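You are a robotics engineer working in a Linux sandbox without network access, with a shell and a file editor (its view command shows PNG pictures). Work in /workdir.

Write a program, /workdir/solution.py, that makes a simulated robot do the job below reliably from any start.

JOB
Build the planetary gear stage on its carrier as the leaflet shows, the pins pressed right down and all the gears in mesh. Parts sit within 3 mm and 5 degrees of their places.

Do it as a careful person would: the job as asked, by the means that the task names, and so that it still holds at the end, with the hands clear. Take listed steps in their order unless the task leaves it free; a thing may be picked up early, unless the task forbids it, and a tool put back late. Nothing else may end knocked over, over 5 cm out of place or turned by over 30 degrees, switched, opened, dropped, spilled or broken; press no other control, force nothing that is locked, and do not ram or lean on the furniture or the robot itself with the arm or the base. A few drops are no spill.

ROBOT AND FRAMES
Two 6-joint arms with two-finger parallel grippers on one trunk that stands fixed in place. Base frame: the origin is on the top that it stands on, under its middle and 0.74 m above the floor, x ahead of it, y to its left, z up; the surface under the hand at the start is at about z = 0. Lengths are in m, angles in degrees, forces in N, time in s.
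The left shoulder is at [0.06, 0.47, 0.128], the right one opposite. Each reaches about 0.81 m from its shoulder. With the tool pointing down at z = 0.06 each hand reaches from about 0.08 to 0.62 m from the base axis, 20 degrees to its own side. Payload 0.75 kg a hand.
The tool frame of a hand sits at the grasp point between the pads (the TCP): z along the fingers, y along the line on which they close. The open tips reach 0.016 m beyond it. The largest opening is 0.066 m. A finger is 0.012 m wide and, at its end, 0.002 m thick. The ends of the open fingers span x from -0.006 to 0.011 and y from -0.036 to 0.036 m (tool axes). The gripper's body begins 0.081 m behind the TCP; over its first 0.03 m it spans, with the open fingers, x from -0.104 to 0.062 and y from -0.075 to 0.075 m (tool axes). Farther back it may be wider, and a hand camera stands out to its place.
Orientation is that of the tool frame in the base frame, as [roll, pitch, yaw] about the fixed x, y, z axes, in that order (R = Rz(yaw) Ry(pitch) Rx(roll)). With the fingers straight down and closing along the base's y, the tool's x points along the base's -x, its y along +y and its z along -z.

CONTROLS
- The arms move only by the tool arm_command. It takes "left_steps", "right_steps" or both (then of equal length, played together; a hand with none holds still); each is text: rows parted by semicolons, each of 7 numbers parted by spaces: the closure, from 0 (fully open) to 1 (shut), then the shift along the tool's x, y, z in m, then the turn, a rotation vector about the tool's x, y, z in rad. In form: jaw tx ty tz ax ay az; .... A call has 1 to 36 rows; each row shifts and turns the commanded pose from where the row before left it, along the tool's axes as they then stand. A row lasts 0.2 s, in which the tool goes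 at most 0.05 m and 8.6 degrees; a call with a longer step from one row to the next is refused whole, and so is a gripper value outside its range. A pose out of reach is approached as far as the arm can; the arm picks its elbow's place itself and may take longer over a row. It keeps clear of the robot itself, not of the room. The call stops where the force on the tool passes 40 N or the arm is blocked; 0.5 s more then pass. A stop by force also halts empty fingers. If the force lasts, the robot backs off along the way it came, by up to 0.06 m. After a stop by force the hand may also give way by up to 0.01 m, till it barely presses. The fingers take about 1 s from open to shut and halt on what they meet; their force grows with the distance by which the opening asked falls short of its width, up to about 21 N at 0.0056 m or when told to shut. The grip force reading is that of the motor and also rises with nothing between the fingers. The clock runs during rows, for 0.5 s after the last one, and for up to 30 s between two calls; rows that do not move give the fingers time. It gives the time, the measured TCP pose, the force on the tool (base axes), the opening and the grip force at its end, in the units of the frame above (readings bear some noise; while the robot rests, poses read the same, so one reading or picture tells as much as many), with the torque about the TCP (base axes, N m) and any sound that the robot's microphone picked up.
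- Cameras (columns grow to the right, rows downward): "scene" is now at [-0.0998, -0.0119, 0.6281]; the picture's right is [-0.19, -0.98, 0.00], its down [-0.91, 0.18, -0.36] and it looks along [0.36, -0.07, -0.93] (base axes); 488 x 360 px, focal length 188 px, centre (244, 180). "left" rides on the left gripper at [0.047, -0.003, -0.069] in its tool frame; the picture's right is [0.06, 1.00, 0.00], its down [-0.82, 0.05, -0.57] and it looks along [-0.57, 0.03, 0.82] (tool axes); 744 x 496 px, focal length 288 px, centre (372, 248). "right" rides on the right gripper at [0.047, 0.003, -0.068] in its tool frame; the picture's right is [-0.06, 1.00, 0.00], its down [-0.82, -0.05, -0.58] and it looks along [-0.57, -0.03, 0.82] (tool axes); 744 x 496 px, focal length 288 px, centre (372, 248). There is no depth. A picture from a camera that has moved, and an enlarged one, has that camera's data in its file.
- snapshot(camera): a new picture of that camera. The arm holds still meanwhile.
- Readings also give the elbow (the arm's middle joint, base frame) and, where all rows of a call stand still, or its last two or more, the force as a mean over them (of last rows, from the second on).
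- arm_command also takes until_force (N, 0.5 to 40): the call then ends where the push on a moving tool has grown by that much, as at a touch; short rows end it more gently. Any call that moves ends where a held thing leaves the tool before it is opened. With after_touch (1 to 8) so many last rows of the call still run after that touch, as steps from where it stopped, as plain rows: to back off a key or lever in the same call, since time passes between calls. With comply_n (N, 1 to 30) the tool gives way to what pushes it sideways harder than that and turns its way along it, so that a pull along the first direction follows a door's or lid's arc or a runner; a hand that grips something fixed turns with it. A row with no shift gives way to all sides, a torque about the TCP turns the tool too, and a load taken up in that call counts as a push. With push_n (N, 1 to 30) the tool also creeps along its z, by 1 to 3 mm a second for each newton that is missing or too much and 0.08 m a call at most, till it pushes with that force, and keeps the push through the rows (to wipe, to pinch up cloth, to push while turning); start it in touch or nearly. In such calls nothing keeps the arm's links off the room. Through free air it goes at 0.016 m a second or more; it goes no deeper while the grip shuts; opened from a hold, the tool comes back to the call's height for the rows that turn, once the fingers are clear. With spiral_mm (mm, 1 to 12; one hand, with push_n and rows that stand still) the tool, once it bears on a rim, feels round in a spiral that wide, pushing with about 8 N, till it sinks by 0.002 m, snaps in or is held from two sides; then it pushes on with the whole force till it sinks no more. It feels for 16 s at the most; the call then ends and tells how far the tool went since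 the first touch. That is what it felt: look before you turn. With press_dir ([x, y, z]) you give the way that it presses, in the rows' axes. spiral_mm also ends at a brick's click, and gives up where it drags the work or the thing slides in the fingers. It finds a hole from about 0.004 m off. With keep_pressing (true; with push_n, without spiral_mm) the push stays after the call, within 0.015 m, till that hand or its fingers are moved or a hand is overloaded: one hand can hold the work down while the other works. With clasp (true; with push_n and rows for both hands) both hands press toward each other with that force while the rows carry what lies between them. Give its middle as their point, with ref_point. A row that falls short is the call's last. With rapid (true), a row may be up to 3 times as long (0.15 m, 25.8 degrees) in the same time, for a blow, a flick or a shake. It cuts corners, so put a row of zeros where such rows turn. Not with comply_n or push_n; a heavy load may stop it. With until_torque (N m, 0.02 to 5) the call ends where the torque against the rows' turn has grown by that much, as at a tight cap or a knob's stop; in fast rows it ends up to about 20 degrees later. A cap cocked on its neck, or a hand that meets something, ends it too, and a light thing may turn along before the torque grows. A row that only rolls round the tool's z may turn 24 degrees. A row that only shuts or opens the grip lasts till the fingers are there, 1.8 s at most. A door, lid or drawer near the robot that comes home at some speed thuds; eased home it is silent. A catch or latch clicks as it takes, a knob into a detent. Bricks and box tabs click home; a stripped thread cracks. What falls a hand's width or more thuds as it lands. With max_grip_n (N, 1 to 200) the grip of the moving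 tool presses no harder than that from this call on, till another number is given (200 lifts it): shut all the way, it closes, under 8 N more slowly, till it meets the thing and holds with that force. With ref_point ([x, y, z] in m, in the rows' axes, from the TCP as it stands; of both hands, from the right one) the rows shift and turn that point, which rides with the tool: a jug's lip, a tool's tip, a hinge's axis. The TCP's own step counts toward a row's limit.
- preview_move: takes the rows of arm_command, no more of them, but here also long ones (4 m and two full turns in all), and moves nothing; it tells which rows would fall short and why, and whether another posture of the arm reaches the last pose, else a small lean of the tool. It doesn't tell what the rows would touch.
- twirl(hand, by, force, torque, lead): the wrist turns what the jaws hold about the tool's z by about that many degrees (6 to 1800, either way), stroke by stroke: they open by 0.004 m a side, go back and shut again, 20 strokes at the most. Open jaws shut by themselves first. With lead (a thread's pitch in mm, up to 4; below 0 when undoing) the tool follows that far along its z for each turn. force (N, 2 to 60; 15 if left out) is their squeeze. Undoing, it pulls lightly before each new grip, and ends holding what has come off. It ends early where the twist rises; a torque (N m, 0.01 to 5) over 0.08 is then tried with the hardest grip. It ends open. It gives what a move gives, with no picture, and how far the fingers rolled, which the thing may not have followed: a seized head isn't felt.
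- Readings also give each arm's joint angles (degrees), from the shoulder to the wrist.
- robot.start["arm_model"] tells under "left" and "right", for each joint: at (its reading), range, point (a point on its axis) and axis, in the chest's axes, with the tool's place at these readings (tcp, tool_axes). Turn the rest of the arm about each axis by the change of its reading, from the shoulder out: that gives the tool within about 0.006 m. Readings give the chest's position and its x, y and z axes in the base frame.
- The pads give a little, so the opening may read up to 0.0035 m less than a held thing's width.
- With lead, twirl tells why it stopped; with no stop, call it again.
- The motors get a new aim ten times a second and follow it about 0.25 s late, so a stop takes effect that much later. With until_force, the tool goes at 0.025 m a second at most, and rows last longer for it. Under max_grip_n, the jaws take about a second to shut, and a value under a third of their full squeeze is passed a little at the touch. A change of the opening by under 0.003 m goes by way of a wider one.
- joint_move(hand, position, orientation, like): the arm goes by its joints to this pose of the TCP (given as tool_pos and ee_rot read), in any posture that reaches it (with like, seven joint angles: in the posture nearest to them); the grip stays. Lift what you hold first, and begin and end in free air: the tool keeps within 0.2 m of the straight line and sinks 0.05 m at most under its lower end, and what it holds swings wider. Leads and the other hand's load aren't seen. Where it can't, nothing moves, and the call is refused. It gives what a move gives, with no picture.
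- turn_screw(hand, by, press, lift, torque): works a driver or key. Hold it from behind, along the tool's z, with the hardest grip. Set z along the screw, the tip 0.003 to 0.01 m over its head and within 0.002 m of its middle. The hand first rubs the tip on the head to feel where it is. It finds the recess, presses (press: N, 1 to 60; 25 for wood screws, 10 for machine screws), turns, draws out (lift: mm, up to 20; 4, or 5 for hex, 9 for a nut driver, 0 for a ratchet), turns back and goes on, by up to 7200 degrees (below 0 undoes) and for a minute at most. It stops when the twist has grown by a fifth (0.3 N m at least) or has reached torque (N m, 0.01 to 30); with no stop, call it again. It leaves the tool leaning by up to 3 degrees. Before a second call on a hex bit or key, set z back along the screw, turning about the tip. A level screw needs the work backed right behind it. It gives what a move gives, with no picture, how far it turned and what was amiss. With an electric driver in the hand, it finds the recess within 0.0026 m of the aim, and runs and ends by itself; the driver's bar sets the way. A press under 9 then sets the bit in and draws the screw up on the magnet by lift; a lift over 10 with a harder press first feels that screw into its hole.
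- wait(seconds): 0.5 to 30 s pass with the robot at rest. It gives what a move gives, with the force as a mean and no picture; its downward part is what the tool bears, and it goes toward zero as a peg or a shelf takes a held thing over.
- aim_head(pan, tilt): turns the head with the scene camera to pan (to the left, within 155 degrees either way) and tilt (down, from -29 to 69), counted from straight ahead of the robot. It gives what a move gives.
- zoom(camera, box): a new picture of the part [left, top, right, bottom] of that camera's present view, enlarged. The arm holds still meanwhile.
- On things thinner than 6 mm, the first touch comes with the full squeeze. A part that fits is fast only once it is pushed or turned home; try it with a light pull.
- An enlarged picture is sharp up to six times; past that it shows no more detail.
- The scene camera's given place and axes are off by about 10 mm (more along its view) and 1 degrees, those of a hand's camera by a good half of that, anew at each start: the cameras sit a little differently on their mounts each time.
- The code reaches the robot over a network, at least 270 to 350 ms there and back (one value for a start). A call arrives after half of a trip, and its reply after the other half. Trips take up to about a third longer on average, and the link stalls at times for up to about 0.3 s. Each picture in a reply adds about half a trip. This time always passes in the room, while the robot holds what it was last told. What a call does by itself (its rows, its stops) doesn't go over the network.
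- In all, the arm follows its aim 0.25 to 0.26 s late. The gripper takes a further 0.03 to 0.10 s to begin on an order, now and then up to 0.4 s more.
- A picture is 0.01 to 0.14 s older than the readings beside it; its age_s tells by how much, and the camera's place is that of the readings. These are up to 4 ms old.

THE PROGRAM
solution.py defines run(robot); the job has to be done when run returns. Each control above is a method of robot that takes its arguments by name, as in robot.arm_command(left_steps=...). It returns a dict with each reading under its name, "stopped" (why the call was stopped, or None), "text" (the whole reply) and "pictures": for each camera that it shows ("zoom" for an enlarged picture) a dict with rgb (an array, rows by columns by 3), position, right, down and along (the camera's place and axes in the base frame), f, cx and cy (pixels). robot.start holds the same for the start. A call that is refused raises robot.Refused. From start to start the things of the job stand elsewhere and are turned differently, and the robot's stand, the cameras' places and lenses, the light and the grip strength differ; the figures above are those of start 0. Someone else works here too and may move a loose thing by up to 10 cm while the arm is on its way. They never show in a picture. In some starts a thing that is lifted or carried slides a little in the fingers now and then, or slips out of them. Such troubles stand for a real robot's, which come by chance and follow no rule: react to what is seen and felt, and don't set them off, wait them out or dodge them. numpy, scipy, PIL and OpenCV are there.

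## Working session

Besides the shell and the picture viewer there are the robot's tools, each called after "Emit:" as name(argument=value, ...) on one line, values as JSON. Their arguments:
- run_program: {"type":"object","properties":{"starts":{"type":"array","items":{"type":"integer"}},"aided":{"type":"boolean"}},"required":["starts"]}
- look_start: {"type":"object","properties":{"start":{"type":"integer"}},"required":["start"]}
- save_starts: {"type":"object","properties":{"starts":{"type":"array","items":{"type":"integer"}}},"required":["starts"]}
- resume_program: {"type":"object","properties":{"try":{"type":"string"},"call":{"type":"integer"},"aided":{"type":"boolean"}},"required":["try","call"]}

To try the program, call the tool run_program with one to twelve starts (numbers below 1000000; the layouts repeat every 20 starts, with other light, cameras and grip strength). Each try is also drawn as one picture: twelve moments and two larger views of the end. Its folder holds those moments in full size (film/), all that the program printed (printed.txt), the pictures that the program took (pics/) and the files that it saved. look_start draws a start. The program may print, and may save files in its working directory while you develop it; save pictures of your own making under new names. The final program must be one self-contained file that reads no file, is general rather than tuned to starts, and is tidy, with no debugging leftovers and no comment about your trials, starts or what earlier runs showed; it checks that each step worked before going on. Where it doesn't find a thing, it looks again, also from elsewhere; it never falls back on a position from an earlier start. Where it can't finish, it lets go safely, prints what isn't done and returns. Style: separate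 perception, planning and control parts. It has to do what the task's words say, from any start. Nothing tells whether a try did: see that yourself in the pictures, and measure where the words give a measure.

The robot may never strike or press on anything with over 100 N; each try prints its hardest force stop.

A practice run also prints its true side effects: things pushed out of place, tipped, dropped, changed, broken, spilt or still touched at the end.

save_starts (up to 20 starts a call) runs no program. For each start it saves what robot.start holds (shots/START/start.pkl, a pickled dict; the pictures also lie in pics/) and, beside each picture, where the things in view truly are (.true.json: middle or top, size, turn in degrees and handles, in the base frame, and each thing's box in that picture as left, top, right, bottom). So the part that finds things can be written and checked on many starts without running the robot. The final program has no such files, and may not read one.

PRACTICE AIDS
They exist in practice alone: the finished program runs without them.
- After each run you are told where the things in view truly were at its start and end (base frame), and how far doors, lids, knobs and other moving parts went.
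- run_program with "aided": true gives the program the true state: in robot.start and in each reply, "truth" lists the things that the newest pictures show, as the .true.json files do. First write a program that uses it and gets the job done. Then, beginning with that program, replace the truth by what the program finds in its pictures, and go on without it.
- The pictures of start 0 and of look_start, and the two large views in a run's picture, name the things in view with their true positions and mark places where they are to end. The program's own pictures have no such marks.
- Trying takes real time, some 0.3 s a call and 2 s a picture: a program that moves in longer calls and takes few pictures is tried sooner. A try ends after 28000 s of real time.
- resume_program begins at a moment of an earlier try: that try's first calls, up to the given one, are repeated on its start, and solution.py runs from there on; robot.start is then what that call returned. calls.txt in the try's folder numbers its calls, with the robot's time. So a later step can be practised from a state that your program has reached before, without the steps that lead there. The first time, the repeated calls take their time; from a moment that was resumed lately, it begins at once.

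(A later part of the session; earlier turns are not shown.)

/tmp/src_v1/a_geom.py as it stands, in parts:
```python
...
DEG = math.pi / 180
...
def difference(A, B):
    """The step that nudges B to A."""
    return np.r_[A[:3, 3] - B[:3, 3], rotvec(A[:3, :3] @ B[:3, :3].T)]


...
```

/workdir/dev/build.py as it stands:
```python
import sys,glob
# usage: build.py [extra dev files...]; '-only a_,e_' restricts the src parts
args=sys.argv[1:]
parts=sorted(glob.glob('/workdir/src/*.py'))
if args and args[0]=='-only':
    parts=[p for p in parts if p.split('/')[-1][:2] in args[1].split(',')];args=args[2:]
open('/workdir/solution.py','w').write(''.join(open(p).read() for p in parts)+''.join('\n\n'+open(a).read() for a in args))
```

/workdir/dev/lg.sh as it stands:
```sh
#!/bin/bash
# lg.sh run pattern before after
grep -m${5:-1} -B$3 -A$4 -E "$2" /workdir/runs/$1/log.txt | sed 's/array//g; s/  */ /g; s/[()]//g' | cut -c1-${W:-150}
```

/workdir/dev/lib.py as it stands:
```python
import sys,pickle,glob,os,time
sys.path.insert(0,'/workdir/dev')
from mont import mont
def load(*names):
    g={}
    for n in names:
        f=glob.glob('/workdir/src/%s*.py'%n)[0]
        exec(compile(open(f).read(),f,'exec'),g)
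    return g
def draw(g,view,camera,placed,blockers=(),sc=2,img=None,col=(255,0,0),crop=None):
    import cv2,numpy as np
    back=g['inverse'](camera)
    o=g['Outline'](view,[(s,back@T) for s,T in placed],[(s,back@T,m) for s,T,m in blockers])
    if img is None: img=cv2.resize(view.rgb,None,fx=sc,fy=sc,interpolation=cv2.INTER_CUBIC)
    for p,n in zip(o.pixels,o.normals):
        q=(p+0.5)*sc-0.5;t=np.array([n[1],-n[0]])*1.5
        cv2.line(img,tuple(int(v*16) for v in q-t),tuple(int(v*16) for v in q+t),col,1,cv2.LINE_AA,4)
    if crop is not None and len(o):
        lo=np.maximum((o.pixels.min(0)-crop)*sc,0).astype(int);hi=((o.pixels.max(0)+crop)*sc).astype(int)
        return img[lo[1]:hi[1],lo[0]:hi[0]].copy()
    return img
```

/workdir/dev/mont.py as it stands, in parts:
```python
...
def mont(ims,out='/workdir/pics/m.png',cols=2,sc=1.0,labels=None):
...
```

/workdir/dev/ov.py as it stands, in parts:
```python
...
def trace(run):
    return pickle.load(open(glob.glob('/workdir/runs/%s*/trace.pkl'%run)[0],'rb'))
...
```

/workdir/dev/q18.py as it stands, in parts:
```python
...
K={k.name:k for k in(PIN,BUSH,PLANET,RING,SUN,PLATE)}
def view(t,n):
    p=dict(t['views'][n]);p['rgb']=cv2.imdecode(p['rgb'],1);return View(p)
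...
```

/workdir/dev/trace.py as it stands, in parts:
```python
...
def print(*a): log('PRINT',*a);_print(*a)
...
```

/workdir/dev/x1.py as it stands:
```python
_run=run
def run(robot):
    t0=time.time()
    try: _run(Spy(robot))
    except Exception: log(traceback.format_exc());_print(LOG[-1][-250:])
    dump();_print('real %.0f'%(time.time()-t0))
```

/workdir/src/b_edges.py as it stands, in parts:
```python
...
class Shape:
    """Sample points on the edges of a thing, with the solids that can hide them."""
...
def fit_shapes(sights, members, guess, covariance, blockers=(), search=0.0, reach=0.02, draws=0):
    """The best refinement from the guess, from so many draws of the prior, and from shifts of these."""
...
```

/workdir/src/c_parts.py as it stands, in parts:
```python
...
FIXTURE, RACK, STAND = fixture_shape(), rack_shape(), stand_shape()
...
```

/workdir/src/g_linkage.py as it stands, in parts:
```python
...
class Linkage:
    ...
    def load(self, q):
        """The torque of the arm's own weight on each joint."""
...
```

Emit:
run_program(starts=[300,301,302,303,304,305,306,307,308,309,310,311])

```text
start 300: the program ran to its end; ended at 776 s after 332 calls; force stops 0; side effects: none; picture: runs/022_start300/film.png
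truly, at the start (base frame, m): flanged bronze bush middle [0.077, 0.088, 0.008], turned -70.0 degrees; planet gear middle [0.039, -0.145, 0.007], turned -62.0 degrees; flanged bronze bush middle [0.029, 0.171, 0.008], turned -88.0 degrees; planet gear middle [0.108, -0.314, 0.007], turned -75.0 degrees; flanged bronze bush middle [-0.023, 0.223, 0.008], turned -67.0 degrees; planet gear middle [-0.023, -0.289, 0.007], turned -106.0 degrees; sun gear shaft middle [0.215, -0.389, 0.036], turned -90.0 degrees; carrier plate middle [0.176, 0.289, 0.01], turned -45.0 degrees; ring gear middle [0.249, 0.102, 0.007], turned -102.0 degrees; planet pin middle [0.215, -0.293, 0.024], turned -90.0 degrees; planet pin middle [0.215, -0.335, 0.024], turned -90.0 degrees; steel parts dish middle [0.495, 0.43, 0.021], turned -90.0 degrees; paint brush middle [0.515, -0.51, 0.008], turned -76.0 degrees
truly, at the end (base frame, m): planet gear middle [0.133, -0.078, 0.035], turned -65.0 degrees; planet gear middle [0.133, -0.021, 0.035], turned -65.0 degrees; planet gear middle [0.183, -0.05, 0.035], turned -145.0 degrees; sun gear shaft middle [0.15, -0.05, 0.046], turned -54.0 degrees; carrier plate middle [0.158, -0.05, 0.053], turned -90.0 degrees; ring gear middle [0.15, -0.049, 0.035], turned -62.0 degrees; planet pin middle [0.133, -0.079, 0.034], turned -61.0 degrees; planet pin middle [0.133, -0.021, 0.034], turned -58.0 degrees; planet pin middle [0.183, -0.05, 0.035], turned -60.0 degrees; steel parts dish middle [0.495, 0.43, 0.021], turned -90.0 degrees; paint brush middle [0.515, -0.51, 0.008], turned -76.0 degrees
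Trying again: the bush isn't where it was.
The gear stage is built.

start 301: the program ran to its end; ended at 757 s after 324 calls; force stops 0; side effects: none; picture: runs/022_start301/film.png
truly, at the start (base frame, m): flanged bronze bush middle [0.014, 0.125, 0.008], turned -90.0 degrees; planet gear middle [0.013, -0.097, 0.007], turned -74.0 degrees; flanged bronze bush middle [-0.035, 0.134, 0.008], turned -53.0 degrees; planet gear middle [0.155, -0.215, 0.007], turned -91.0 degrees; flanged bronze bush middle [0.02, 0.169, 0.008], turned -110.0 degrees; planet gear middle [0.09, -0.25, 0.007], turned -43.0 degrees; sun gear shaft middle [0.215, -0.389, 0.036], turned -90.0 degrees; carrier plate middle [0.219, 0.238, 0.01], turned -95.0 degrees; ring gear middle [0.227, 0.1, 0.007], turned -101.0 degrees; planet pin middle [0.215, -0.251, 0.024], turned -90.0 degrees; planet pin middle [0.215, -0.293, 0.024], turned -90.0 degrees; planet pin middle [0.215, -0.335, 0.024], turned -90.0 degrees; steel parts dish middle [0.495, 0.43, 0.021], turned -90.0 degrees; paint brush middle [0.515, -0.51, 0.008], turned -76.0 degrees; gear stage leaflet middle [0.455, 0.001, 0.133], turned -96.0 degrees
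truly, at the end (base frame, m): planet gear middle [0.133, -0.078, 0.035], turned -74.0 degrees; flanged bronze bush middle [0.133, -0.021, 0.034], turned -24.0 degrees; planet gear middle [0.134, -0.022, 0.035], turned -93.0 degrees; planet gear middle [0.183, -0.05, 0.035], turned -52.0 degrees; sun gear shaft middle [0.15, -0.05, 0.046], turned -44.0 degrees; carrier plate middle [0.158, -0.05, 0.053], turned -90.0 degrees; ring gear middle [0.15, -0.049, 0.035], turned -86.0 degrees; planet pin middle [0.133, -0.079, 0.035], turned -70.0 degrees; planet pin middle [0.133, -0.021, 0.034], turned -59.0 degrees; planet pin middle [0.183, -0.05, 0.034], turned -57.0 degrees; steel parts dish middle [0.495, 0.43, 0.021], turned -90.0 degrees; paint brush middle [0.515, -0.51, 0.008], turned -76.0 degrees
Trying again: the pin isn't where it was.
The gear stage is built.

start 302: the program ran to its end; ended at 788 s after 354 calls; force stops 0; side effects: none; picture: runs/022_start302/film.png
truly, at the start (base frame, m): flanged bronze bush middle [0.023, 0.172, 0.008], turned -128.0 degrees; planet gear middle [0.006, -0.119, 0.007], turned -59.0 degrees; flanged bronze bush middle [-0.023, 0.192, 0.008], turned -84.0 degrees; planet gear middle [0.102, -0.194, 0.007], turned -117.0 degrees; flanged bronze bush middle [0.082, 0.266, 0.008], turned -89.0 degrees; planet gear middle [0.081, -0.312, 0.007], turned -53.0 degrees; sun gear shaft middle [0.215, -0.289, 0.036], turned -90.0 degrees; carrier plate middle [0.262, 0.368, 0.01], turned -98.0 degrees; ring gear middle [0.199, 0.219, 0.007], turned -119.0 degrees; planet pin middle [0.215, -0.151, 0.024], turned -90.0 degrees; planet pin middle [0.215, -0.193, 0.024], turned -90.0 degrees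; planet pin middle [0.215, -0.235, 0.024], turned -90.0 degrees; gear stage leaflet middle [0.458, 0.144, 0.133], turned -84.0 degrees; paint brush middle [0.515, -0.41, 0.008], turned -76.0 degrees
truly, at the end (base frame, m): planet gear middle [0.134, 0.021, 0.035], turned -35.0 degrees; flanged bronze bush middle [0.134, 0.079, 0.034], turned -54.0 degrees; planet gear middle [0.183, 0.05, 0.035], turned -118.0 degrees; planet gear middle [0.133, 0.079, 0.035], turned -17.0 degrees; sun gear shaft middle [0.15, 0.05, 0.046], turned -63.0 degrees; carrier plate middle [0.158, 0.051, 0.053], turned -90.0 degrees; ring gear middle [0.151, 0.05, 0.035], turned 160.0 degrees; planet pin middle [0.133, 0.022, 0.035], turned -75.0 degrees; planet pin middle [0.133, 0.079, 0.034], turned -53.0 degrees; planet pin middle [0.183, 0.05, 0.034], turned -68.0 degrees; steel parts dish middle [0.495, 0.53, 0.021], turned -90.0 degrees; paint brush middle [0.515, -0.41, 0.008], turned -76.0 degrees; gear stage leaflet middle [0.458, 0.144, 0.133], turned -84.0 degrees
The gear stage is built.

start 303: the program ran to its end; ended at 757 s after 343 calls; force stops 0; side effects: none; picture: runs/022_start303/film.png
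truly, at the start (base frame, m): flanged bronze bush middle [0.033, 0.095, 0.008], turned -114.0 degrees; planet gear middle [0.119, -0.218, 0.007], turned -110.0 degrees; flanged bronze bush middle [0.11, 0.072, 0.008], turned -91.0 degrees; planet gear middle [0.11, -0.303, 0.007], turned -95.0 degrees; flanged bronze bush middle [0.008, 0.162, 0.008], turned -117.0 degrees; planet gear middle [0.02, -0.299, 0.007], turned -43.0 degrees; sun gear shaft middle [0.215, -0.389, 0.036], turned -90.0 degrees; carrier plate middle [0.23, 0.341, 0.01], turned -97.0 degrees; ring gear middle [0.221, 0.113, 0.007], turned -93.0 degrees; planet pin middle [0.215, -0.251, 0.024], turned -90.0 degrees; planet pin middle [0.215, -0.293, 0.024], turned -90.0 degrees; planet pin middle [0.215, -0.335, 0.024], turned -90.0 degrees; steel parts dish middle [0.495, 0.43, 0.021], turned -90.0 degrees; gear stage leaflet middle [0.464, -0.139, 0.133], turned -99.0 degrees; paint brush middle [0.515, -0.51, 0.008], turned -76.0 degrees
truly, at the end (base frame, m): planet gear middle [0.133, -0.078, 0.035], turned -108.0 degrees; flanged bronze bush middle [0.133, -0.021, 0.034], turned -92.0 degrees; planet gear middle [0.183, -0.049, 0.035], turned -87.0 degrees; planet gear middle [0.133, -0.021, 0.035], turned -69.0 degrees; sun gear shaft middle [0.15, -0.05, 0.046], turned -50.0 degrees; carrier plate middle [0.158, -0.05, 0.053], turned -90.0 degrees; ring gear middle [0.15, -0.049, 0.035], turned -77.0 degrees; planet pin middle [0.134, -0.079, 0.035], turned -60.0 degrees; planet pin middle [0.133, -0.021, 0.034], turned -61.0 degrees; planet pin middle [0.183, -0.05, 0.034], turned -59.0 degrees; steel parts dish middle [0.495, 0.43, 0.021], turned -90.0 degrees; paint brush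 middle [0.515, -0.51, 0.008], turned -76.0 degrees; gear stage leaflet middle [0.464, -0.139, 0.133], turned -99.0 degrees
The gear stage is built.

start 304: the program ran to its end; ended at 734 s after 318 calls; force stops 0; side effects: none; picture: runs/022_start304/film.png
truly, at the start (base frame, m): flanged bronze bush middle [0.001, 0.098, 0.008], turned -115.0 degrees; planet gear middle [0.014, -0.101, 0.007], turned -83.0 degrees; flanged bronze bush middle [0.094, 0.188, 0.008], turned -67.0 degrees; planet gear middle [0.107, -0.226, 0.007], turned -62.0 degrees; flanged bronze bush middle [0.14, 0.273, 0.008], turned -107.0 degrees; planet gear middle [-0.008, -0.26, 0.007], turned -45.0 degrees; sun gear shaft middle [0.215, -0.389, 0.036], turned -90.0 degrees; carrier plate middle [0.314, 0.284, 0.01], turned -57.0 degrees; ring gear middle [0.225, 0.105, 0.007], turned -115.0 degrees; planet pin middle [0.215, -0.251, 0.024], turned -90.0 degrees; planet pin middle [0.215, -0.293, 0.024], turned -90.0 degrees; planet pin middle [0.215, -0.335, 0.024], turned -90.0 degrees; steel parts dish middle [0.495, 0.43, 0.021], turned -90.0 degrees; paint brush middle [0.515, -0.51, 0.008], turned -76.0 degrees
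truly, at the end (base frame, m): planet gear middle [0.133, -0.079, 0.035], turned -74.0 degrees; flanged bronze bush middle [0.133, -0.021, 0.034], turned -67.0 degrees; planet gear middle [0.133, -0.021, 0.035], turned -54.0 degrees; planet gear middle [0.183, -0.05, 0.035], turned -74.0 degrees; sun gear shaft middle [0.15, -0.05, 0.046], turned -43.0 degrees; carrier plate middle [0.158, -0.049, 0.053], turned -90.0 degrees; ring gear middle [0.15, -0.05, 0.035], turned -72.0 degrees; planet pin middle [0.133, -0.079, 0.034], turned -60.0 degrees; planet pin middle [0.133, -0.021, 0.034], turned -63.0 degrees; planet pin middle [0.183, -0.05, 0.034], turned -58.0 degrees; steel parts dish middle [0.495, 0.43, 0.021], turned -90.0 degrees; paint brush middle [0.515, -0.51, 0.008], turned -76.0 degrees; gear stage leaflet middle [0.462, -0.118, 0.133], turned -78.0 degrees
The gear stage is built.

start 305: the program ran to its end; ended at 753 s after 330 calls; force stops 0; side effects: none; picture: runs/022_start305/film.png
truly, at the start (base frame, m): flanged bronze bush middle [0.044, 0.186, 0.008], turned -124.0 degrees; planet gear middle [0.165, -0.06, 0.007], turned -60.0 degrees; flanged bronze bush middle [-0.026, 0.187, 0.008], turned -103.0 degrees; planet gear middle [0.042, -0.186, 0.007], turned -81.0 degrees; flanged bronze bush middle [0.041, 0.309, 0.008], turned -124.0 degrees; planet gear middle [0.129, -0.314, 0.007], turned -112.0 degrees; sun gear shaft middle [0.215, -0.289, 0.036], turned -90.0 degrees; carrier plate middle [0.188, 0.379, 0.01], turned -99.0 degrees; ring gear middle [0.198, 0.245, 0.007], turned -84.0 degrees; planet pin middle [0.215, -0.235, 0.024], turned -90.0 degrees; steel parts dish middle [0.495,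 0.53, 0.021], turned -90.0 degrees; paint brush middle [0.515, -0.41, 0.008], turned -76.0 degrees
truly, at the end (base frame, m): planet gear middle [0.133, 0.022, 0.035], turned -45.0 degrees; planet gear middle [0.134, 0.079, 0.035], turned -103.0 degrees; planet gear middle [0.183, 0.05, 0.035], turned -104.0 degrees; sun gear shaft middle [0.15, 0.05, 0.046], turned -56.0 degrees; carrier plate middle [0.158, 0.05, 0.053], turned -90.0 degrees; ring gear middle [0.15, 0.05, 0.035], turned -55.0 degrees; planet pin middle [0.133, 0.021, 0.034], turned -75.0 degrees; planet pin middle [0.133, 0.079, 0.034], turned -82.0 degrees; planet pin middle [0.183, 0.05, 0.034], turned -72.0 degrees; steel parts dish middle [0.495, 0.53, 0.021], turned -90.0 degrees; paint brush middle [0.515, -0.41, 0.008], turned -76.0 degrees
The gear stage is built.

start 306: the program ran to its end; ended at 742 s after 319 calls; force stops 0; side effects: none; picture: runs/022_start306/film.png
truly, at the start (base frame, m): flanged bronze bush middle [0.052, 0.11, 0.008], turned -105.0 degrees; planet gear middle [0.019, -0.111, 0.007], turned -72.0 degrees; flanged bronze bush middle [-0.007, 0.098, 0.008], turned -121.0 degrees; planet gear middle [0.075, -0.203, 0.007], turned -118.0 degrees; flanged bronze bush middle [-0.029, 0.256, 0.008], turned -95.0 degrees; planet gear middle [-0.028, -0.265, 0.007], turned -42.0 degrees; sun gear shaft middle [0.215, -0.389, 0.036], turned -90.0 degrees; carrier plate middle [0.207, 0.299, 0.01], turned -59.0 degrees; ring gear middle [0.203, 0.105, 0.007], turned -57.0 degrees; planet pin middle [0.215, -0.251, 0.024], turned -90.0 degrees; planet pin middle [0.215, -0.293, 0.024], turned -90.0 degrees; planet pin middle [0.215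, -0.335, 0.024], turned -90.0 degrees; gear stage leaflet middle [0.452, 0.062, 0.133], turned -75.0 degrees; paint brush middle [0.515, -0.51, 0.008], turned -76.0 degrees
truly, at the end (base frame, m): flanged bronze bush middle [0.133, -0.022, 0.034], turned -105.0 degrees; planet gear middle [0.133, -0.078, 0.035], turned -67.0 degrees; planet gear middle [0.133, -0.021, 0.035], turned -125.0 degrees; planet gear middle [0.183, -0.049, 0.035], turned -85.0 degrees; sun gear shaft middle [0.15, -0.05, 0.046], turned -29.0 degrees; carrier plate middle [0.158, -0.05, 0.053], turned -90.0 degrees; ring gear middle [0.15, -0.049, 0.035], turned -12.0 degrees; planet pin middle [0.133, -0.079, 0.034], turned -67.0 degrees; planet pin middle [0.133, -0.021, 0.034], turned -60.0 degrees; planet pin middle [0.183, -0.05, 0.034], turned -60.0 degrees; steel parts dish middle [0.495, 0.43, 0.021], turned -90.0 degrees; paint brush middle [0.515, -0.51, 0.008], turned -76.0 degrees
The gear stage is built.

start 307: the program ran to its end; ended at 741 s after 316 calls; force stops 0; side effects: none; picture: runs/022_start307/film.png
truly, at the start (base frame, m): flanged bronze bush middle [0.1, 0.144, 0.008], turned -95.0 degrees; planet gear middle [0.135, -0.174, 0.007], turned -86.0 degrees; flanged bronze bush middle [0.023, 0.096, 0.008], turned -66.0 degrees; planet gear middle [0.014, -0.239, 0.007], turned -97.0 degrees; flanged bronze bush middle [0.065, 0.288, 0.008], turned -109.0 degrees; planet gear middle [0.01, -0.318, 0.007], turned -88.0 degrees; sun gear shaft middle [0.215, -0.389, 0.036], turned -90.0 degrees; carrier plate middle [0.218, 0.34, 0.01], turned -47.0 degrees; ring gear middle [0.217, 0.159, 0.007], turned -81.0 degrees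; planet pin middle [0.215, -0.251, 0.024], turned -90.0 degrees; planet pin middle [0.215, -0.293, 0.024], turned -90.0 degrees; planet pin middle [0.215, -0.335, 0.024], turned -90.0 degrees; steel parts dish middle [0.495, 0.43, 0.021], turned -90.0 degrees; paint brush middle [0.515, -0.51, 0.008], turned -76.0 degrees
truly, at the end (base frame, m): planet gear middle [0.133, -0.021, 0.035], turned -79.0 degrees; planet gear middle [0.183, -0.049, 0.035], turned -118.0 degrees; planet gear middle [0.133, -0.078, 0.035], turned -119.0 degrees; sun gear shaft middle [0.15, -0.05, 0.046], turned -36.0 degrees; carrier plate middle [0.158, -0.049, 0.053], turned -90.0 degrees; ring gear middle [0.15, -0.049, 0.035], turned -45.0 degrees; planet pin middle [0.133, -0.078, 0.034], turned -67.0 degrees; planet pin middle [0.133, -0.021, 0.034], turned -60.0 degrees; planet pin middle [0.183, -0.049, 0.034], turned -52.0 degrees; steel parts dish middle [0.495, 0.43, 0.021], turned -90.0 degrees; paint brush middle [0.515, -0.51, 0.008], turned -76.0 degrees
The gear stage is built.

start 308: the program ran to its end; ended at 730 s after 307 calls; force stops 0; side effects: none; picture: runs/022_start308/film.png
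truly, at the start (base frame, m): flanged bronze bush middle [0.096, 0.112, 0.008], turned -53.0 degrees; planet gear middle [0.139, -0.232, 0.007], turned -76.0 degrees; flanged bronze bush middle [0.037, 0.19, 0.008], turned -117.0 degrees; planet gear middle [0.059, -0.251, 0.007], turned -54.0 degrees; flanged bronze bush middle [-0.033, 0.237, 0.008], turned -52.0 degrees; planet gear middle [0.127, -0.312, 0.007], turned -79.0 degrees; sun gear shaft middle [0.215, -0.389, 0.036], turned -90.0 degrees; carrier plate middle [0.251, 0.321, 0.01], turned -75.0 degrees; ring gear middle [0.216, 0.133, 0.007], turned -110.0 degrees; planet pin middle [0.215, -0.251, 0.024], turned -90.0 degrees; planet pin middle [0.215, -0.293, 0.024], turned -90.0 degrees; planet pin middle [0.215, -0.335, 0.024], turned -90.0 degrees; steel parts dish middle [0.495, 0.43, 0.021], turned -90.0 degrees; gear stage leaflet middle [0.466, -0.079, 0.133], turned -79.0 degrees
truly, at the end (base frame, m): planet gear middle [0.133, -0.078, 0.035], turned -69.0 degrees; flanged bronze bush middle [0.133, -0.022, 0.034], turned -102.0 degrees; planet gear middle [0.183, -0.05, 0.035], turned -68.0 degrees; planet gear middle [0.133, -0.021, 0.035], turned -69.0 degrees; sun gear shaft middle [0.15, -0.05, 0.046], turned -50.0 degrees; carrier plate middle [0.158, -0.05, 0.053], turned -90.0 degrees; ring gear middle [0.15, -0.049, 0.035], turned -91.0 degrees; planet pin middle [0.133, -0.079, 0.034], turned -60.0 degrees; planet pin middle [0.133, -0.021, 0.035], turned -61.0 degrees; planet pin middle [0.183, -0.05, 0.034], turned -60.0 degrees; steel parts dish middle [0.495, 0.43, 0.021], turned -90.0 degrees; paint brush middle [0.515, -0.51, 0.008], turned -76.0 degrees
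The gear stage is built.

start 309: the program ran to its end; ended at 893 s after 398 calls; force stops 0; side effects: none; picture: runs/022_start309/film.png
truly, at the start (base frame, m): flanged bronze bush middle [0.079, 0.224, 0.008], turned -81.0 degrees; planet gear middle [0.229, -0.064, 0.007], turned -97.0 degrees; flanged bronze bush middle [0.018, 0.3, 0.008], turned -105.0 degrees; planet gear middle [0.059, -0.105, 0.007], turned -66.0 degrees; flanged bronze bush middle [-0.041, 0.259, 0.008], turned -121.0 degrees; planet gear middle [0.099, -0.308, 0.007], turned -95.0 degrees; sun gear shaft middle [0.215, -0.289, 0.036], turned -90.0 degrees; carrier plate middle [0.247, 0.436, 0.01], turned -42.0 degrees; ring gear middle [0.195, 0.241, 0.007], turned -107.0 degrees; planet pin middle [0.215, -0.151, 0.024], turned -90.0 degrees; planet pin middle [0.215, -0.193, 0.024], turned -90.0 degrees; planet pin middle [0.215, -0.235, 0.024], turned -90.0 degrees; steel parts dish middle [0.495, 0.53, 0.021], turned -90.0 degrees; paint brush middle [0.515, -0.41, 0.008], turned -76.0 degrees; gear stage leaflet middle [0.456, 0.088, 0.133], turned -92.0 degrees
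truly, at the end (base frame, m): planet gear middle [0.133, 0.021, 0.035], turned -75.0 degrees; planet gear middle [0.134, 0.078, 0.035], turned 6.0 degrees; flanged bronze bush middle [0.133, 0.079, 0.034], turned -91.0 degrees; planet gear middle [0.183, 0.05, 0.035], turned -93.0 degrees; sun gear shaft middle [0.15, 0.05, 0.046], turned -67.0 degrees; carrier plate middle [0.158, 0.051, 0.053], turned -90.0 degrees; ring gear middle [0.15, 0.051, 0.035], turned -79.0 degrees; planet pin middle [0.133, 0.021, 0.035], turned -76.0 degrees; planet pin middle [0.133, 0.079, 0.034], turned -28.0 degrees; planet pin middle [0.183, 0.05, 0.035], turned -74.0 degrees; steel parts dish middle [0.495, 0.53, 0.021], turned -90.0 degrees; paint brush middle [0.515, -0.41, 0.008], turned -76.0 degrees
Trying again: the planet wasn't picked up.
The gear stage is built.

start 310: the program ran to its end; ended at 985 s after 413 calls; force stops 0; side effects: none; picture: runs/022_start310/film.png
truly, at the start (base frame, m): flanged bronze bush middle [0.012, 0.096, 0.008], turned -105.0 degrees; planet gear middle [-0.007, -0.158, 0.007], turned -82.0 degrees; flanged bronze bush middle [0.032, 0.229, 0.008], turned -93.0 degrees; planet gear middle [0.123, -0.169, 0.007], turned -47.0 degrees; flanged bronze bush middle [0.02, 0.325, 0.008], turned -79.0 degrees; planet gear middle [0.052, -0.214, 0.007], turned -90.0 degrees; sun gear shaft middle [0.215, -0.339, 0.036], turned -90.0 degrees; carrier plate middle [0.24, 0.309, 0.01], turned -31.0 degrees; ring gear middle [0.173, 0.172, 0.007], turned -97.0 degrees; planet pin middle [0.215, -0.201, 0.024], turned -90.0 degrees; planet pin middle [0.215, -0.243, 0.024], turned -90.0 degrees; planet pin middle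 [0.215, -0.285, 0.024], turned -90.0 degrees; steel parts dish middle [0.495, 0.48, 0.021], turned -90.0 degrees; paint brush middle [0.515, -0.46, 0.008], turned -76.0 degrees; gear stage leaflet middle [0.434, -0.102, 0.133], turned -88.0 degrees
truly, at the end (base frame, m): planet gear middle [0.134, -0.029, 0.035], turned -105.0 degrees; planet gear middle [0.133, 0.028, 0.035], turned -47.0 degrees; flanged bronze bush middle [0.133, 0.028, 0.034], turned -39.0 degrees; planet gear middle [0.183, 0.0, 0.035], turned -104.0 degrees; sun gear shaft middle [0.15, 0.0, 0.046], turned -53.0 degrees; carrier plate middle [0.158, -0.001, 0.053], turned -90.0 degrees; ring gear middle [0.15, 0.0, 0.035], turned -97.0 degrees; planet pin middle [0.133, -0.029, 0.034], turned -67.0 degrees; planet pin middle [0.134, 0.028, 0.034], turned -59.0 degrees; planet pin middle [0.183, -0.001, 0.035], turned -68.0 degrees; steel parts dish middle [0.495, 0.48, 0.021], turned -90.0 degrees; paint brush middle [0.515, -0.46, 0.008], turned -76.0 degrees
Trying again: the left arm was stopped on its way.
Trying again: no loose ring is found.
The gear stage is built.

start 311: the program ran to its end; ended at 748 s after 334 calls; force stops 0; side effects: none; picture: runs/022_start311/film.png
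truly, at the start (base frame, m): flanged bronze bush middle [0.024, 0.218, 0.008], turned -86.0 degrees; planet gear middle [0.033, -0.086, 0.007], turned -70.0 degrees; flanged bronze bush middle [0.076, 0.179, 0.008], turned -121.0 degrees; planet gear middle [0.125, -0.192, 0.007], turned -96.0 degrees; flanged bronze bush middle [0.07, 0.296, 0.008], turned -72.0 degrees; planet gear middle [0.127, -0.316, 0.007], turned -75.0 degrees; sun gear shaft middle [0.215, -0.289, 0.036], turned -90.0 degrees; carrier plate middle [0.239, 0.394, 0.01], turned -83.0 degrees; ring gear middle [0.234, 0.21, 0.007], turned -70.0 degrees; steel parts dish middle [0.495, 0.53, 0.021], turned -90.0 degrees; paint brush middle [0.515, -0.41, 0.008], turned -76.0 degrees; gear stage leaflet middle [0.431, 0.149, 0.133], turned -91.0 degrees
truly, at the end (base frame, m): flanged bronze bush middle [0.133, 0.078, 0.034], turned -71.0 degrees; planet gear middle [0.133, 0.021, 0.035], turned 40.0 degrees; planet gear middle [0.133, 0.079, 0.035], turned -80.0 degrees; planet gear middle [0.183, 0.05, 0.035], turned -62.0 degrees; sun gear shaft middle [0.15, 0.05, 0.046], turned -59.0 degrees; carrier plate middle [0.158, 0.05, 0.053], turned -90.0 degrees; ring gear middle [0.15, 0.049, 0.035], turned -159.0 degrees; planet pin middle [0.133, 0.021, 0.034], turned -75.0 degrees; planet pin middle [0.133, 0.079, 0.034], turned -21.0 degrees; planet pin middle [0.183, 0.05, 0.034], turned -70.0 degrees; steel parts dish middle [0.495, 0.53, 0.021], turned -90.0 degrees; paint brush middle [0.515, -0.41, 0.008], turned -76.0 degrees; gear stage leaflet middle [0.431, 0.149, 0.133], turned -91.0 degrees
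The gear stage is built.
```

```bash
cd /workdir; cp solution.py dev/solution_v1.py; cp -r src dev/src_v1; ls runs/022_start301 runs/022_start301/film | head -30; sed -n 1,3p runs/022_start301/calls.txt | cut -c1-200; grep -n "left the tool\|stopped\|thud" runs/022_start3{01,09,10}/calls.txt | cut -c1-220
```

```text
runs/022_start301:
calls.txt
film
film.png
pics
printed.txt
solution.py

runs/022_start301/film:
00_0s.png
01_36s.png
02_67s.png
03_95s.png
04_121s.png
05_177s.png
06_224s.png
07_315s.png
08_394s.png
09_494s.png
10_685s.png
11_757s.png
1 2.4 s arm_command
2 6.6 s arm_command
3 8.0 s aim_head
```

View /workdir/runs/022_start310/film.png

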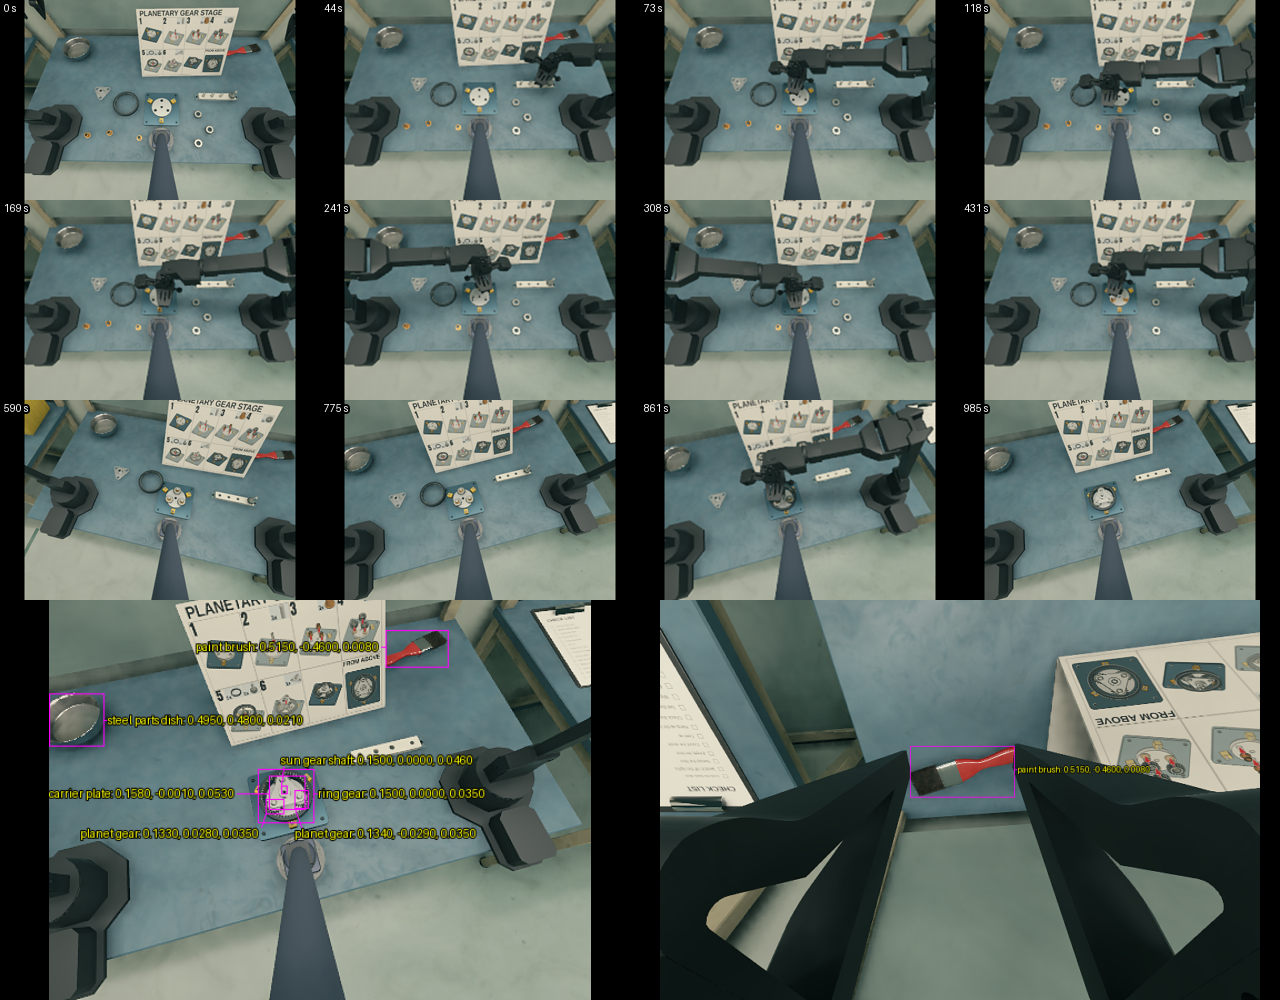

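```bash
cd /workdir; python3 dev/build.py dev/trace.py dev/x1.py; ls runs/022_start301/pics | head -40 | tr '\n' ' '
```

```text
000_left.json 000_left.png 000_right.json 000_right.png 000_scene.json 000_scene.png 005_scene.json 005_scene.png 006_zoom.json 006_zoom.png 007_zoom.json 007_zoom.png 008_zoom.json 008_zoom.png 009_zoom.json 009_zoom.png 010_zoom.json 010_zoom.png 011_zoom.json 011_zoom.png 014_right.json 014_right.png 016_right.json 016_right.png 019_right.json 019_right.png 023_right.json 023_right.png 029_scene.json 029_scene.png 030_zoom.json 030_zoom.png 031_zoom.json 031_zoom.png 032_zoom.json 032_zoom.png 033_zoom.json 033_zoom.png 034_zoom.json 034_zoom.png 
```

Emit:
run_program(starts=[301,309,310,300], aided=true)

```text
start 301: the program ran to its end; ended at 770 s after 326 calls; force stops 0; side effects: none; picture: runs/023_start301/film.png
truly, at the start (base frame, m): flanged bronze bush middle [0.014, 0.125, 0.008], turned -90.0 degrees; planet gear middle [0.013, -0.097, 0.007], turned -74.0 degrees; flanged bronze bush middle [-0.035, 0.134, 0.008], turned -53.0 degrees; planet gear middle [0.155, -0.215, 0.007], turned -91.0 degrees; flanged bronze bush middle [0.02, 0.169, 0.008], turned -110.0 degrees; planet gear middle [0.09, -0.25, 0.007], turned -43.0 degrees; sun gear shaft middle [0.215, -0.389, 0.036], turned -90.0 degrees; carrier plate middle [0.219, 0.238, 0.01], turned -95.0 degrees; ring gear middle [0.227, 0.1, 0.007], turned -101.0 degrees; planet pin middle [0.215, -0.251, 0.024], turned -90.0 degrees; planet pin middle [0.215, -0.293, 0.024], turned -90.0 degrees; planet pin middle [0.215, -0.335, 0.024], turned -90.0 degrees; steel parts dish middle [0.495, 0.43, 0.021], turned -90.0 degrees; paint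 brush middle [0.515, -0.51, 0.008], turned -76.0 degrees; gear stage leaflet middle [0.455, 0.001, 0.133], turned -96.0 degrees
truly, at the end (base frame, m): planet gear middle [0.133, -0.079, 0.035], turned -69.0 degrees; flanged bronze bush middle [0.133, -0.022, 0.034], turned -26.0 degrees; planet gear middle [0.134, -0.022, 0.035], turned -88.0 degrees; planet gear middle [0.183, -0.05, 0.035], turned -45.0 degrees; sun gear shaft middle [0.15, -0.05, 0.046], turned -27.0 degrees; carrier plate middle [0.158, -0.05, 0.053], turned -90.0 degrees; ring gear middle [0.149, -0.049, 0.035], turned -55.0 degrees; planet pin middle [0.133, -0.079, 0.034], turned -68.0 degrees; planet pin middle [0.133, -0.021, 0.035], turned -60.0 degrees; planet pin middle [0.183, -0.05, 0.034], turned -57.0 degrees; steel parts dish middle [0.495, 0.43, 0.021], turned -90.0 degrees; paint brush middle [0.515, -0.51, 0.008], turned -76.0 degrees
Trying again: the pin isn't where it was.
The gear stage is built.
real 1041

start 309: the program ran to its end; ended at 796 s after 343 calls; force stops 0; side effects: none; picture: runs/023_start309/film.png
truly, at the start (base frame, m): flanged bronze bush middle [0.079, 0.224, 0.008], turned -81.0 degrees; planet gear middle [0.229, -0.064, 0.007], turned -97.0 degrees; flanged bronze bush middle [0.018, 0.3, 0.008], turned -105.0 degrees; planet gear middle [0.059, -0.105, 0.007], turned -66.0 degrees; flanged bronze bush middle [-0.041, 0.259, 0.008], turned -121.0 degrees; planet gear middle [0.099, -0.308, 0.007], turned -95.0 degrees; sun gear shaft middle [0.215, -0.289, 0.036], turned -90.0 degrees; carrier plate middle [0.247, 0.436, 0.01], turned -42.0 degrees; ring gear middle [0.195, 0.241, 0.007], turned -107.0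 degrees; planet pin middle [0.215, -0.151, 0.024], turned -90.0 degrees; planet pin middle [0.215, -0.193, 0.024], turned -90.0 degrees; planet pin middle [0.215, -0.235, 0.024], turned -90.0 degrees; steel parts dish middle [0.495, 0.53, 0.021], turned -90.0 degrees; paint brush middle [0.515, -0.41, 0.008], turned -76.0 degrees; gear stage leaflet middle [0.456, 0.088, 0.133], turned -92.0 degrees
truly, at the end (base frame, m): planet gear middle [0.134, 0.022, 0.035], turned -77.0 degrees; planet gear middle [0.133, 0.079, 0.035], turned -15.0 degrees; flanged bronze bush middle [0.133, 0.078, 0.034], turned -83.0 degrees; planet gear middle [0.183, 0.051, 0.035], turned -93.0 degrees; sun gear shaft middle [0.15, 0.05, 0.046], turned -65.0 degrees; carrier plate middle [0.158, 0.05, 0.053], turned -90.0 degrees; ring gear middle [0.149, 0.051, 0.035], turned -79.0 degrees; planet pin middle [0.133, 0.021, 0.035], turned -75.0 degrees; planet pin middle [0.133, 0.079, 0.034], turned 1.0 degrees; planet pin middle [0.183, 0.05, 0.034], turned -72.0 degrees; steel parts dish middle [0.495, 0.53, 0.021], turned -90.0 degrees; paint brush middle [0.515, -0.41, 0.008], turned -76.0 degrees
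The gear stage is built.
real 1089

start 310: the program ran to its end; ended at 781 s after 344 calls; force stops 0; side effects: none; picture: runs/023_start310/film.png
truly, at the start (base frame, m): flanged bronze bush middle [0.012, 0.096, 0.008], turned -105.0 degrees; planet gear middle [-0.007, -0.158, 0.007], turned -82.0 degrees; flanged bronze bush middle [0.032, 0.229, 0.008], turned -93.0 degrees; planet gear middle [0.123, -0.169, 0.007], turned -47.0 degrees; flanged bronze bush middle [0.02, 0.325, 0.008], turned -79.0 degrees; planet gear middle [0.052, -0.214, 0.007], turned -90.0 degrees; sun gear shaft middle [0.215, -0.339, 0.036], turned -90.0 degrees; carrier plate middle [0.24, 0.309, 0.01], turned -31.0 degrees; ring gear middle [0.173, 0.172, 0.007], turned -97.0 degrees; planet pin middle [0.215, -0.201, 0.024], turned -90.0 degrees; planet pin middle [0.215, -0.243, 0.024], turned -90.0 degrees; planet pin middle [0.215, -0.285, 0.024], turned -90.0 degrees; steel parts dish middle [0.495, 0.48, 0.021], turned -90.0 degrees; paint brush middle [0.515, -0.46, 0.008], turned -76.0 degrees; gear stage leaflet middle [0.434, -0.102, 0.133], turned -88.0 degrees
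truly, at the end (base frame, m): planet gear middle [0.134, -0.029, 0.035], turned -106.0 degrees; planet gear middle [0.134, 0.029, 0.035], turned -46.0 degrees; flanged bronze bush middle [0.134, 0.029, 0.034], turned -49.0 degrees; planet gear middle [0.183, 0.0, 0.035], turned -106.0 degrees; sun gear shaft middle [0.15, 0.0, 0.046], turned -52.0 degrees; carrier plate middle [0.159, 0.0, 0.053], turned -91.0 degrees; ring gear middle [0.15, 0.0, 0.035], turned -175.0 degrees; planet pin middle [0.133, -0.029, 0.034], turned -67.0 degrees; planet pin middle [0.134, 0.029, 0.034], turned -61.0 degrees; planet pin middle [0.183, 0.0, 0.034], turned -69.0 degrees; steel parts dish middle [0.495, 0.48, 0.021], turned -90.0 degrees; paint brush middle [0.515, -0.46, 0.008], turned -76.0 degrees
The gear stage is built.
real 1097

start 300: the program ran to its end; ended at 807 s after 339 calls; force stops 0; side effects: none; picture: runs/023_start300/film.png
truly, at the start (base frame, m): flanged bronze bush middle [0.077, 0.088, 0.008], turned -70.0 degrees; planet gear middle [0.039, -0.145, 0.007], turned -62.0 degrees; flanged bronze bush middle [0.029, 0.171, 0.008], turned -88.0 degrees; planet gear middle [0.108, -0.314, 0.007], turned -75.0 degrees; flanged bronze bush middle [-0.023, 0.223, 0.008], turned -67.0 degrees; planet gear middle [-0.023, -0.289, 0.007], turned -106.0 degrees; sun gear shaft middle [0.215, -0.389, 0.036], turned -90.0 degrees; carrier plate middle [0.176, 0.289, 0.01], turned -45.0 degrees; ring gear middle [0.249, 0.102, 0.007], turned -102.0 degrees; planet pin middle [0.215, -0.293, 0.024], turned -90.0 degrees; planet pin middle [0.215, -0.335, 0.024], turned -90.0 degrees; steel parts dish middle [0.495, 0.43, 0.021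], turned -90.0 degrees; paint brush middle [0.515, -0.51, 0.008], turned -76.0 degrees
truly, at the end (base frame, m): planet gear middle [0.133, -0.079, 0.035], turned -62.0 degrees; planet gear middle [0.134, -0.021, 0.035], turned -65.0 degrees; planet gear middle [0.183, -0.05, 0.035], turned -144.0 degrees; sun gear shaft middle [0.15, -0.05, 0.046], turned -55.0 degrees; carrier plate middle [0.158, -0.05, 0.053], turned -90.0 degrees; ring gear middle [0.151, -0.05, 0.035], turned -97.0 degrees; planet pin middle [0.133, -0.079, 0.035], turned -60.0 degrees; planet pin middle [0.134, -0.021, 0.034], turned -60.0 degrees; planet pin middle [0.183, -0.05, 0.034], turned -54.0 degrees; steel parts dish middle [0.495, 0.43, 0.021], turned -90.0 degrees; paint brush middle [0.515, -0.51, 0.008], turned -76.0 degrees
Trying again: the bush isn't where it was.
The gear stage is built.
real 1077
```

```bash
cd /workdir; W=200 dev/lg.sh 023_start301 "pick TROUBLE" 12 14; echo; W=220 dev/lg.sh 023_start300 "pick TROUBLE" 5 7; echo;  for r in 309 310; do awk '{print $1,$2,$4}' runs/022_start$r/calls.txt | tr '\n' ';' | sed 's/arm_command/a/g' | grep -o ".\{260\}aim_head" | tail -n +1 | cut -c1-280; done
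```

```text
 24.2 c11 p7 travel -> 'right', [ 0.61, 0.62, -0.69, -0.07, 0.22, -0.42], 'q', [78., 4., 92., 0., 85., 0.]
 24.2 c12 p8 fit#2 v4 fixture 0.78 n537 [10.05 -9.11 3.64 -2.45 0.58 2.47]
 28.9 c13 p8 travel -> 'right', [ 1.88, -0.27, 0.22, 0. , -0.42, 0.08], 'q', [ 74., 9., 94., -0., 80., -37.]
 28.9 c14 p9 fit#3 v5 fixture 0.76 n501 [ 0.68 0.82 0.1 0.2 0.46 -0. ]
 34.2 c15 p9 travel -> 'right', [-0.34, 0.27, -0.09, -0.16, 0.29, -0.14], 'q', [80., 11., 92., 1., 81., 44.]
 34.2 c16 p10 fit#4 v6 fixture 0.77 n497 [ 0.21 -0.23 0.11 0.03 0.22 0.03]
 34.2 c16 p10 calibrate -> [ 1.72, -0.14, 0.79, -0.49, -3.19, 4.12, -0.03, -0.2 ], [-0.73, -0.35, -0.18, 0.04, 1.21, 0.15], [-0.11, -0. , 0.16]
 34.2 c16 p10 pick 'right', 'pin', [ 214.15, -334.26, 4. ], 'tilt 0'
 37.2 c17 p10 set_fingers -> 32.0 -> 32.0
 41.4 c18 p10 travel -> 'right', [ 1.48, 0.26, 1.17, 0.05, -0.46, -0.19], 'q', [ 39., -23., 137., 0., 69., -1.]
 41.4 c19 p11 fit#5 v7 rack 0.40 n244 [ 2.61 0.46 5.21 0.34 -0.72 -0.1 ]
 41.4 c19 p11 fit#6 v7 pin 0.37 n62 [ 0.5 -1.71 0. 0.14 -0.02 0. ]
 41.4 c19 p11 pick TROUBLE the pin isn't where it was
 41.4 c19 p11 install TROUBLE the pin isn't where it was
 41.4 c19 p11 PRINT Trying again: the pin isn't where it was.
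 41.4 c19 p11 install 'pin', [182.75, -50.55, 14. ]
 47.3 c20 p11 travel -> 'right', [-0.17, -0.48, -1.17, 0.05, 0.05, 0.1 ], 'q', [ 37., -8., 80., 0., 112., -5.]
 52.6 c29 p18 fit#7 v9 stand 0.89 n116 [-4.57 1.75 19.79 0.35 -0.38 0.33]
 52.6 c29 p18 survey -> ['pin', [214.0, -250.0], 'pin', [214.0, -292.0], 'sun', [214.0, -388.0], 'ring', [227.0, 99.0], 'plate', [210.0, 237.0], 'planet', [89.0, -250.0], 'planet', [154.0, -216.0], 'p
 52.6 c29 p18 strange_spots -> []
 52.6 c29 p18 look_for 'pin', [ 214.15, -334.26, 0. ], True
 62.0 c30 p18 set_fingers -> 66.0 -> 66.0
 67.1 c31 p18 travel -> 'right', [-2.57, 1.3 , 1.15, 0.32, 0.37, 0.36], 'q', [ 31., -32., 138., 1., 77., -58.]
 73.2 c33 p19 travel -> 'right', [-0.48, -1.19, 0.24, 0.07, 0.07, 0.34], 'q', [ 48., -32., 138., 1., 77., 49.]
 73.2 c34 p20 look_for -> '0.16', [ 220.44, -334.5 , 21.92], 'lean 4', ['planet pin', [0.215, -0.335, 0.024], 0, [0.004, 0.044]]
 73.2 c34 p20 pick 'right', 'pin', [ 219.19, -335.24, 1.98], 'tilt 0'
 85.2 c35 p20 set_fingers -> 32.0 -> 32.0

 330.4 c142 p40 pick 'left', 'bush', [76.68, 87.73, 0. ], 'tilt 10'
 333.6 c143 p40 set_fingers -> 38.0 -> 37.8
 337.7 c144 p40 travel -> 'left', [-1.28, -1.55, 1.62, -0.01, 0.26, 0.11], 'q', [-88., 6., 113., 3., 52., 2.]
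 337.7 c145 p41 fit#191 v37 bush 0.77 n162 [ 0.29 0.59 0.15 -0.11 0.14 -0. ]
 340.9 c147 p42 fit#192 v38 bush 0.05 n161 [ 1.51 1.87 -3. -0.03 -0.04 -0. ]
 340.9 c147 p42 pick TROUBLE the bush isn't where it was
 340.9 c147 p42 install TROUBLE the bush isn't where it was
 340.9 c147 p42 PRINT Trying again: the bush isn't where it was.
 340.9 c147 p42 install 'bush', [133.23, -78.61, 26. ]
 346.5 c148 p42 travel -> 'left', [-1.15, 0.69, -0.6 , -0.07, 0.08, -0.23], 'q', [-90., -8., 80., 3., 108., -0.]
 355.4 c157 p49 fit#193 v40 stand 0.89 n116 [ 4.81 1.15 -11.44 -0.12 -0.72 -0.11]
 355.4 c157 p49 survey -> ['sun', [215.0, -388.0], 'ring', [248.0, 101.0], 'plate', [169.0, 282.0], 'planet', [38.0, -145.0], 'planet', [-23.0, -289.0], 'planet', [107.0, -314.0], 'bush', [64.0, 136.0]]
 355.4 c157 p49 strange_spots -> []

.7 a;189 417.2 a;190 419.6 a;191 421.3 a;192 421.7 zoom;193 426.5 a;194 433.1 a;195 434.6 a;196 440.9 a;197 441.2 snapshot;198 443.8 a;199 444.1 snapshot;200 445.8 a;201 447.4 a;202 450.6 a;203 452.0 a;204 453.9 a;205 456.6 a;206 462.0 a;207 468.4 a;208 470.0 aim_head
.4 a;251 542.0 a;252 542.3 zoom;253 546.9 a;254 553.7 a;255 555.1 a;256 560.2 a;257 560.5 snapshot;258 562.9 a;259 563.2 snapshot;260 564.8 a;261 566.4 a;262 568.4 a;263 572.8 a;264 574.0 a;265 575.2 a;266 577.3 a;267 579.3 a;268 582.1 a;269 587.9 a;270 589.4 aim_head
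6 a;294 653.8 a;295 654.1 zoom;296 658.0 a;297 658.3 zoom;298 664.3 a;299 671.8 a;300 672.1 zoom;301 676.0 a;302 676.3 zoom;303 709.2 a;304 715.5 a;305 716.7 a;306 721.9 a;307 727.1 a;308 727.4 zoom;309 732.7 a;310 733.0 zoom;311 766.5 a;312 773.4 a;313 775.0 aim_head
```

```bash
cd /workdir/dev; cat > q23.py <<'EOF'
from q18 import *
t=pickle.load(open('/workdir/runs/023_start301/trace.pkl','rb'));f=t['fits'][5]
S={k.name:k.shape for k in K.values()};S.update(fixture=FIXTURE,rack=RACK)
def sh(x):
    if isinstance(x,str): return S[x]
    s=Shape();s.__dict__.update(x);return s
v=view(t,f['view']);M=[(sh(s),T) for s,T in f['members']];B=[(sh(s),T,m) for s,T,m in f['blockers']]
print(np.sqrt(np.diag(f['cov']))*np.r_[[1e3]*3,[1/DEG]*3])
for k,c in ((dict(search=0.05,reach=0.02),1),(dict(search=0.1,reach=0.02),1),(dict(search=0.1,reach=0.03,draws=6),1),(dict(search=0.1,reach=0.03,draws=10),3)):
    t0=time.time();r=fit_shapes([(v,f['camera'])],M,f['guess'],f['cov']*c,B,**k);d=difference(r.T,f['guess']);print(k,c,'%.2f'%r.score,d[:3]*1e3,d[3:]/DEG,'%.1fs'%(time.time()-t0))
P='/workdir/runs/022_start309/pics/';Q='/workdir/runs/022_start310/pics/'
print([p for p in sorted(os.listdir(P)) if p.endswith('png') and '195'<p<'240'],[p for p in sorted(os.listdir(Q)) if p.endswith('png') and '278'<p<'330'])
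import PIL.Image as I
L=[P+'197_right.png',P+'199_right.png',P+'209_scene.png',Q+'295_zoom.png',Q+'297_zoom.png',Q+'300_zoom.png']
mont([I.open(p).resize((450,300)) for p in L if os.path.exists(p)],'/tmp/m.png',3)
EOF
python3 q23.py
```

```text
[2.91 1.97 2.39 0.68 0.68 0.65]
{'search': 0.05, 'reach': 0.02} 1 0.40 [2.61 0.46 5.21] [ 0.34 -0.72 -0.1 ] 0.1s
{'search': 0.1, 'reach': 0.02} 1 0.72 [ 6.91  2.25 -1.99] [-0.15  0.34 -0.16] 0.1s
{'search': 0.1, 'reach': 0.03, 'draws': 6} 1 0.72 [ 6.91  2.26 -2.  ] [-0.15  0.34 -0.16] 0.5s
{'search': 0.1, 'reach': 0.03, 'draws': 10} 3 0.72 [ 6.97  2.26 -2.04] [-0.15  0.38 -0.18] 0.9s
['195_zoom.png', '198_zoom.png', '206_zoom.png', '209_left.png', '211_left.png', '217_zoom.png', '220_zoom.png', '228_zoom.png', '234_right.png', '236_right.png'] ['279_zoom.png', '282_zoom.png', '285_zoom.png', '293_zoom.png', '298_left.png', '300_left.png', '313_scene.png', '314_zoom.png', '315_zoom.png', '316_zoom.png', '317_zoom.png', '318_zoom.png', '319_zoom.png', '322_zoom.png', '324_zoom.png', '327_zoom.png']Traceback (most recent call last):
  File "/workdir/dev/q23.py", line 15, in <module>
    mont([I.open(p).resize((450,300)) for p in L if os.path.exists(p)],'/tmp/m.png',3)
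    ~~~~^^^^^^^^^^^^^^^^^^^^^^^^^^^^^^^^^^^^^^^^^^^^^^^^^^^^^^^^^^^^^^^^^^^^^^^^^^^^^^
  File "/workdir/dev/mont.py", line 5, in mont
    w=int(max(i.width for i in ims)*sc);h=int(max(i.height for i in ims)*sc)
          ~~~^^^^^^^^^^^^^^^^^^^^^^
ValueError: max() iterable argument is empty
```

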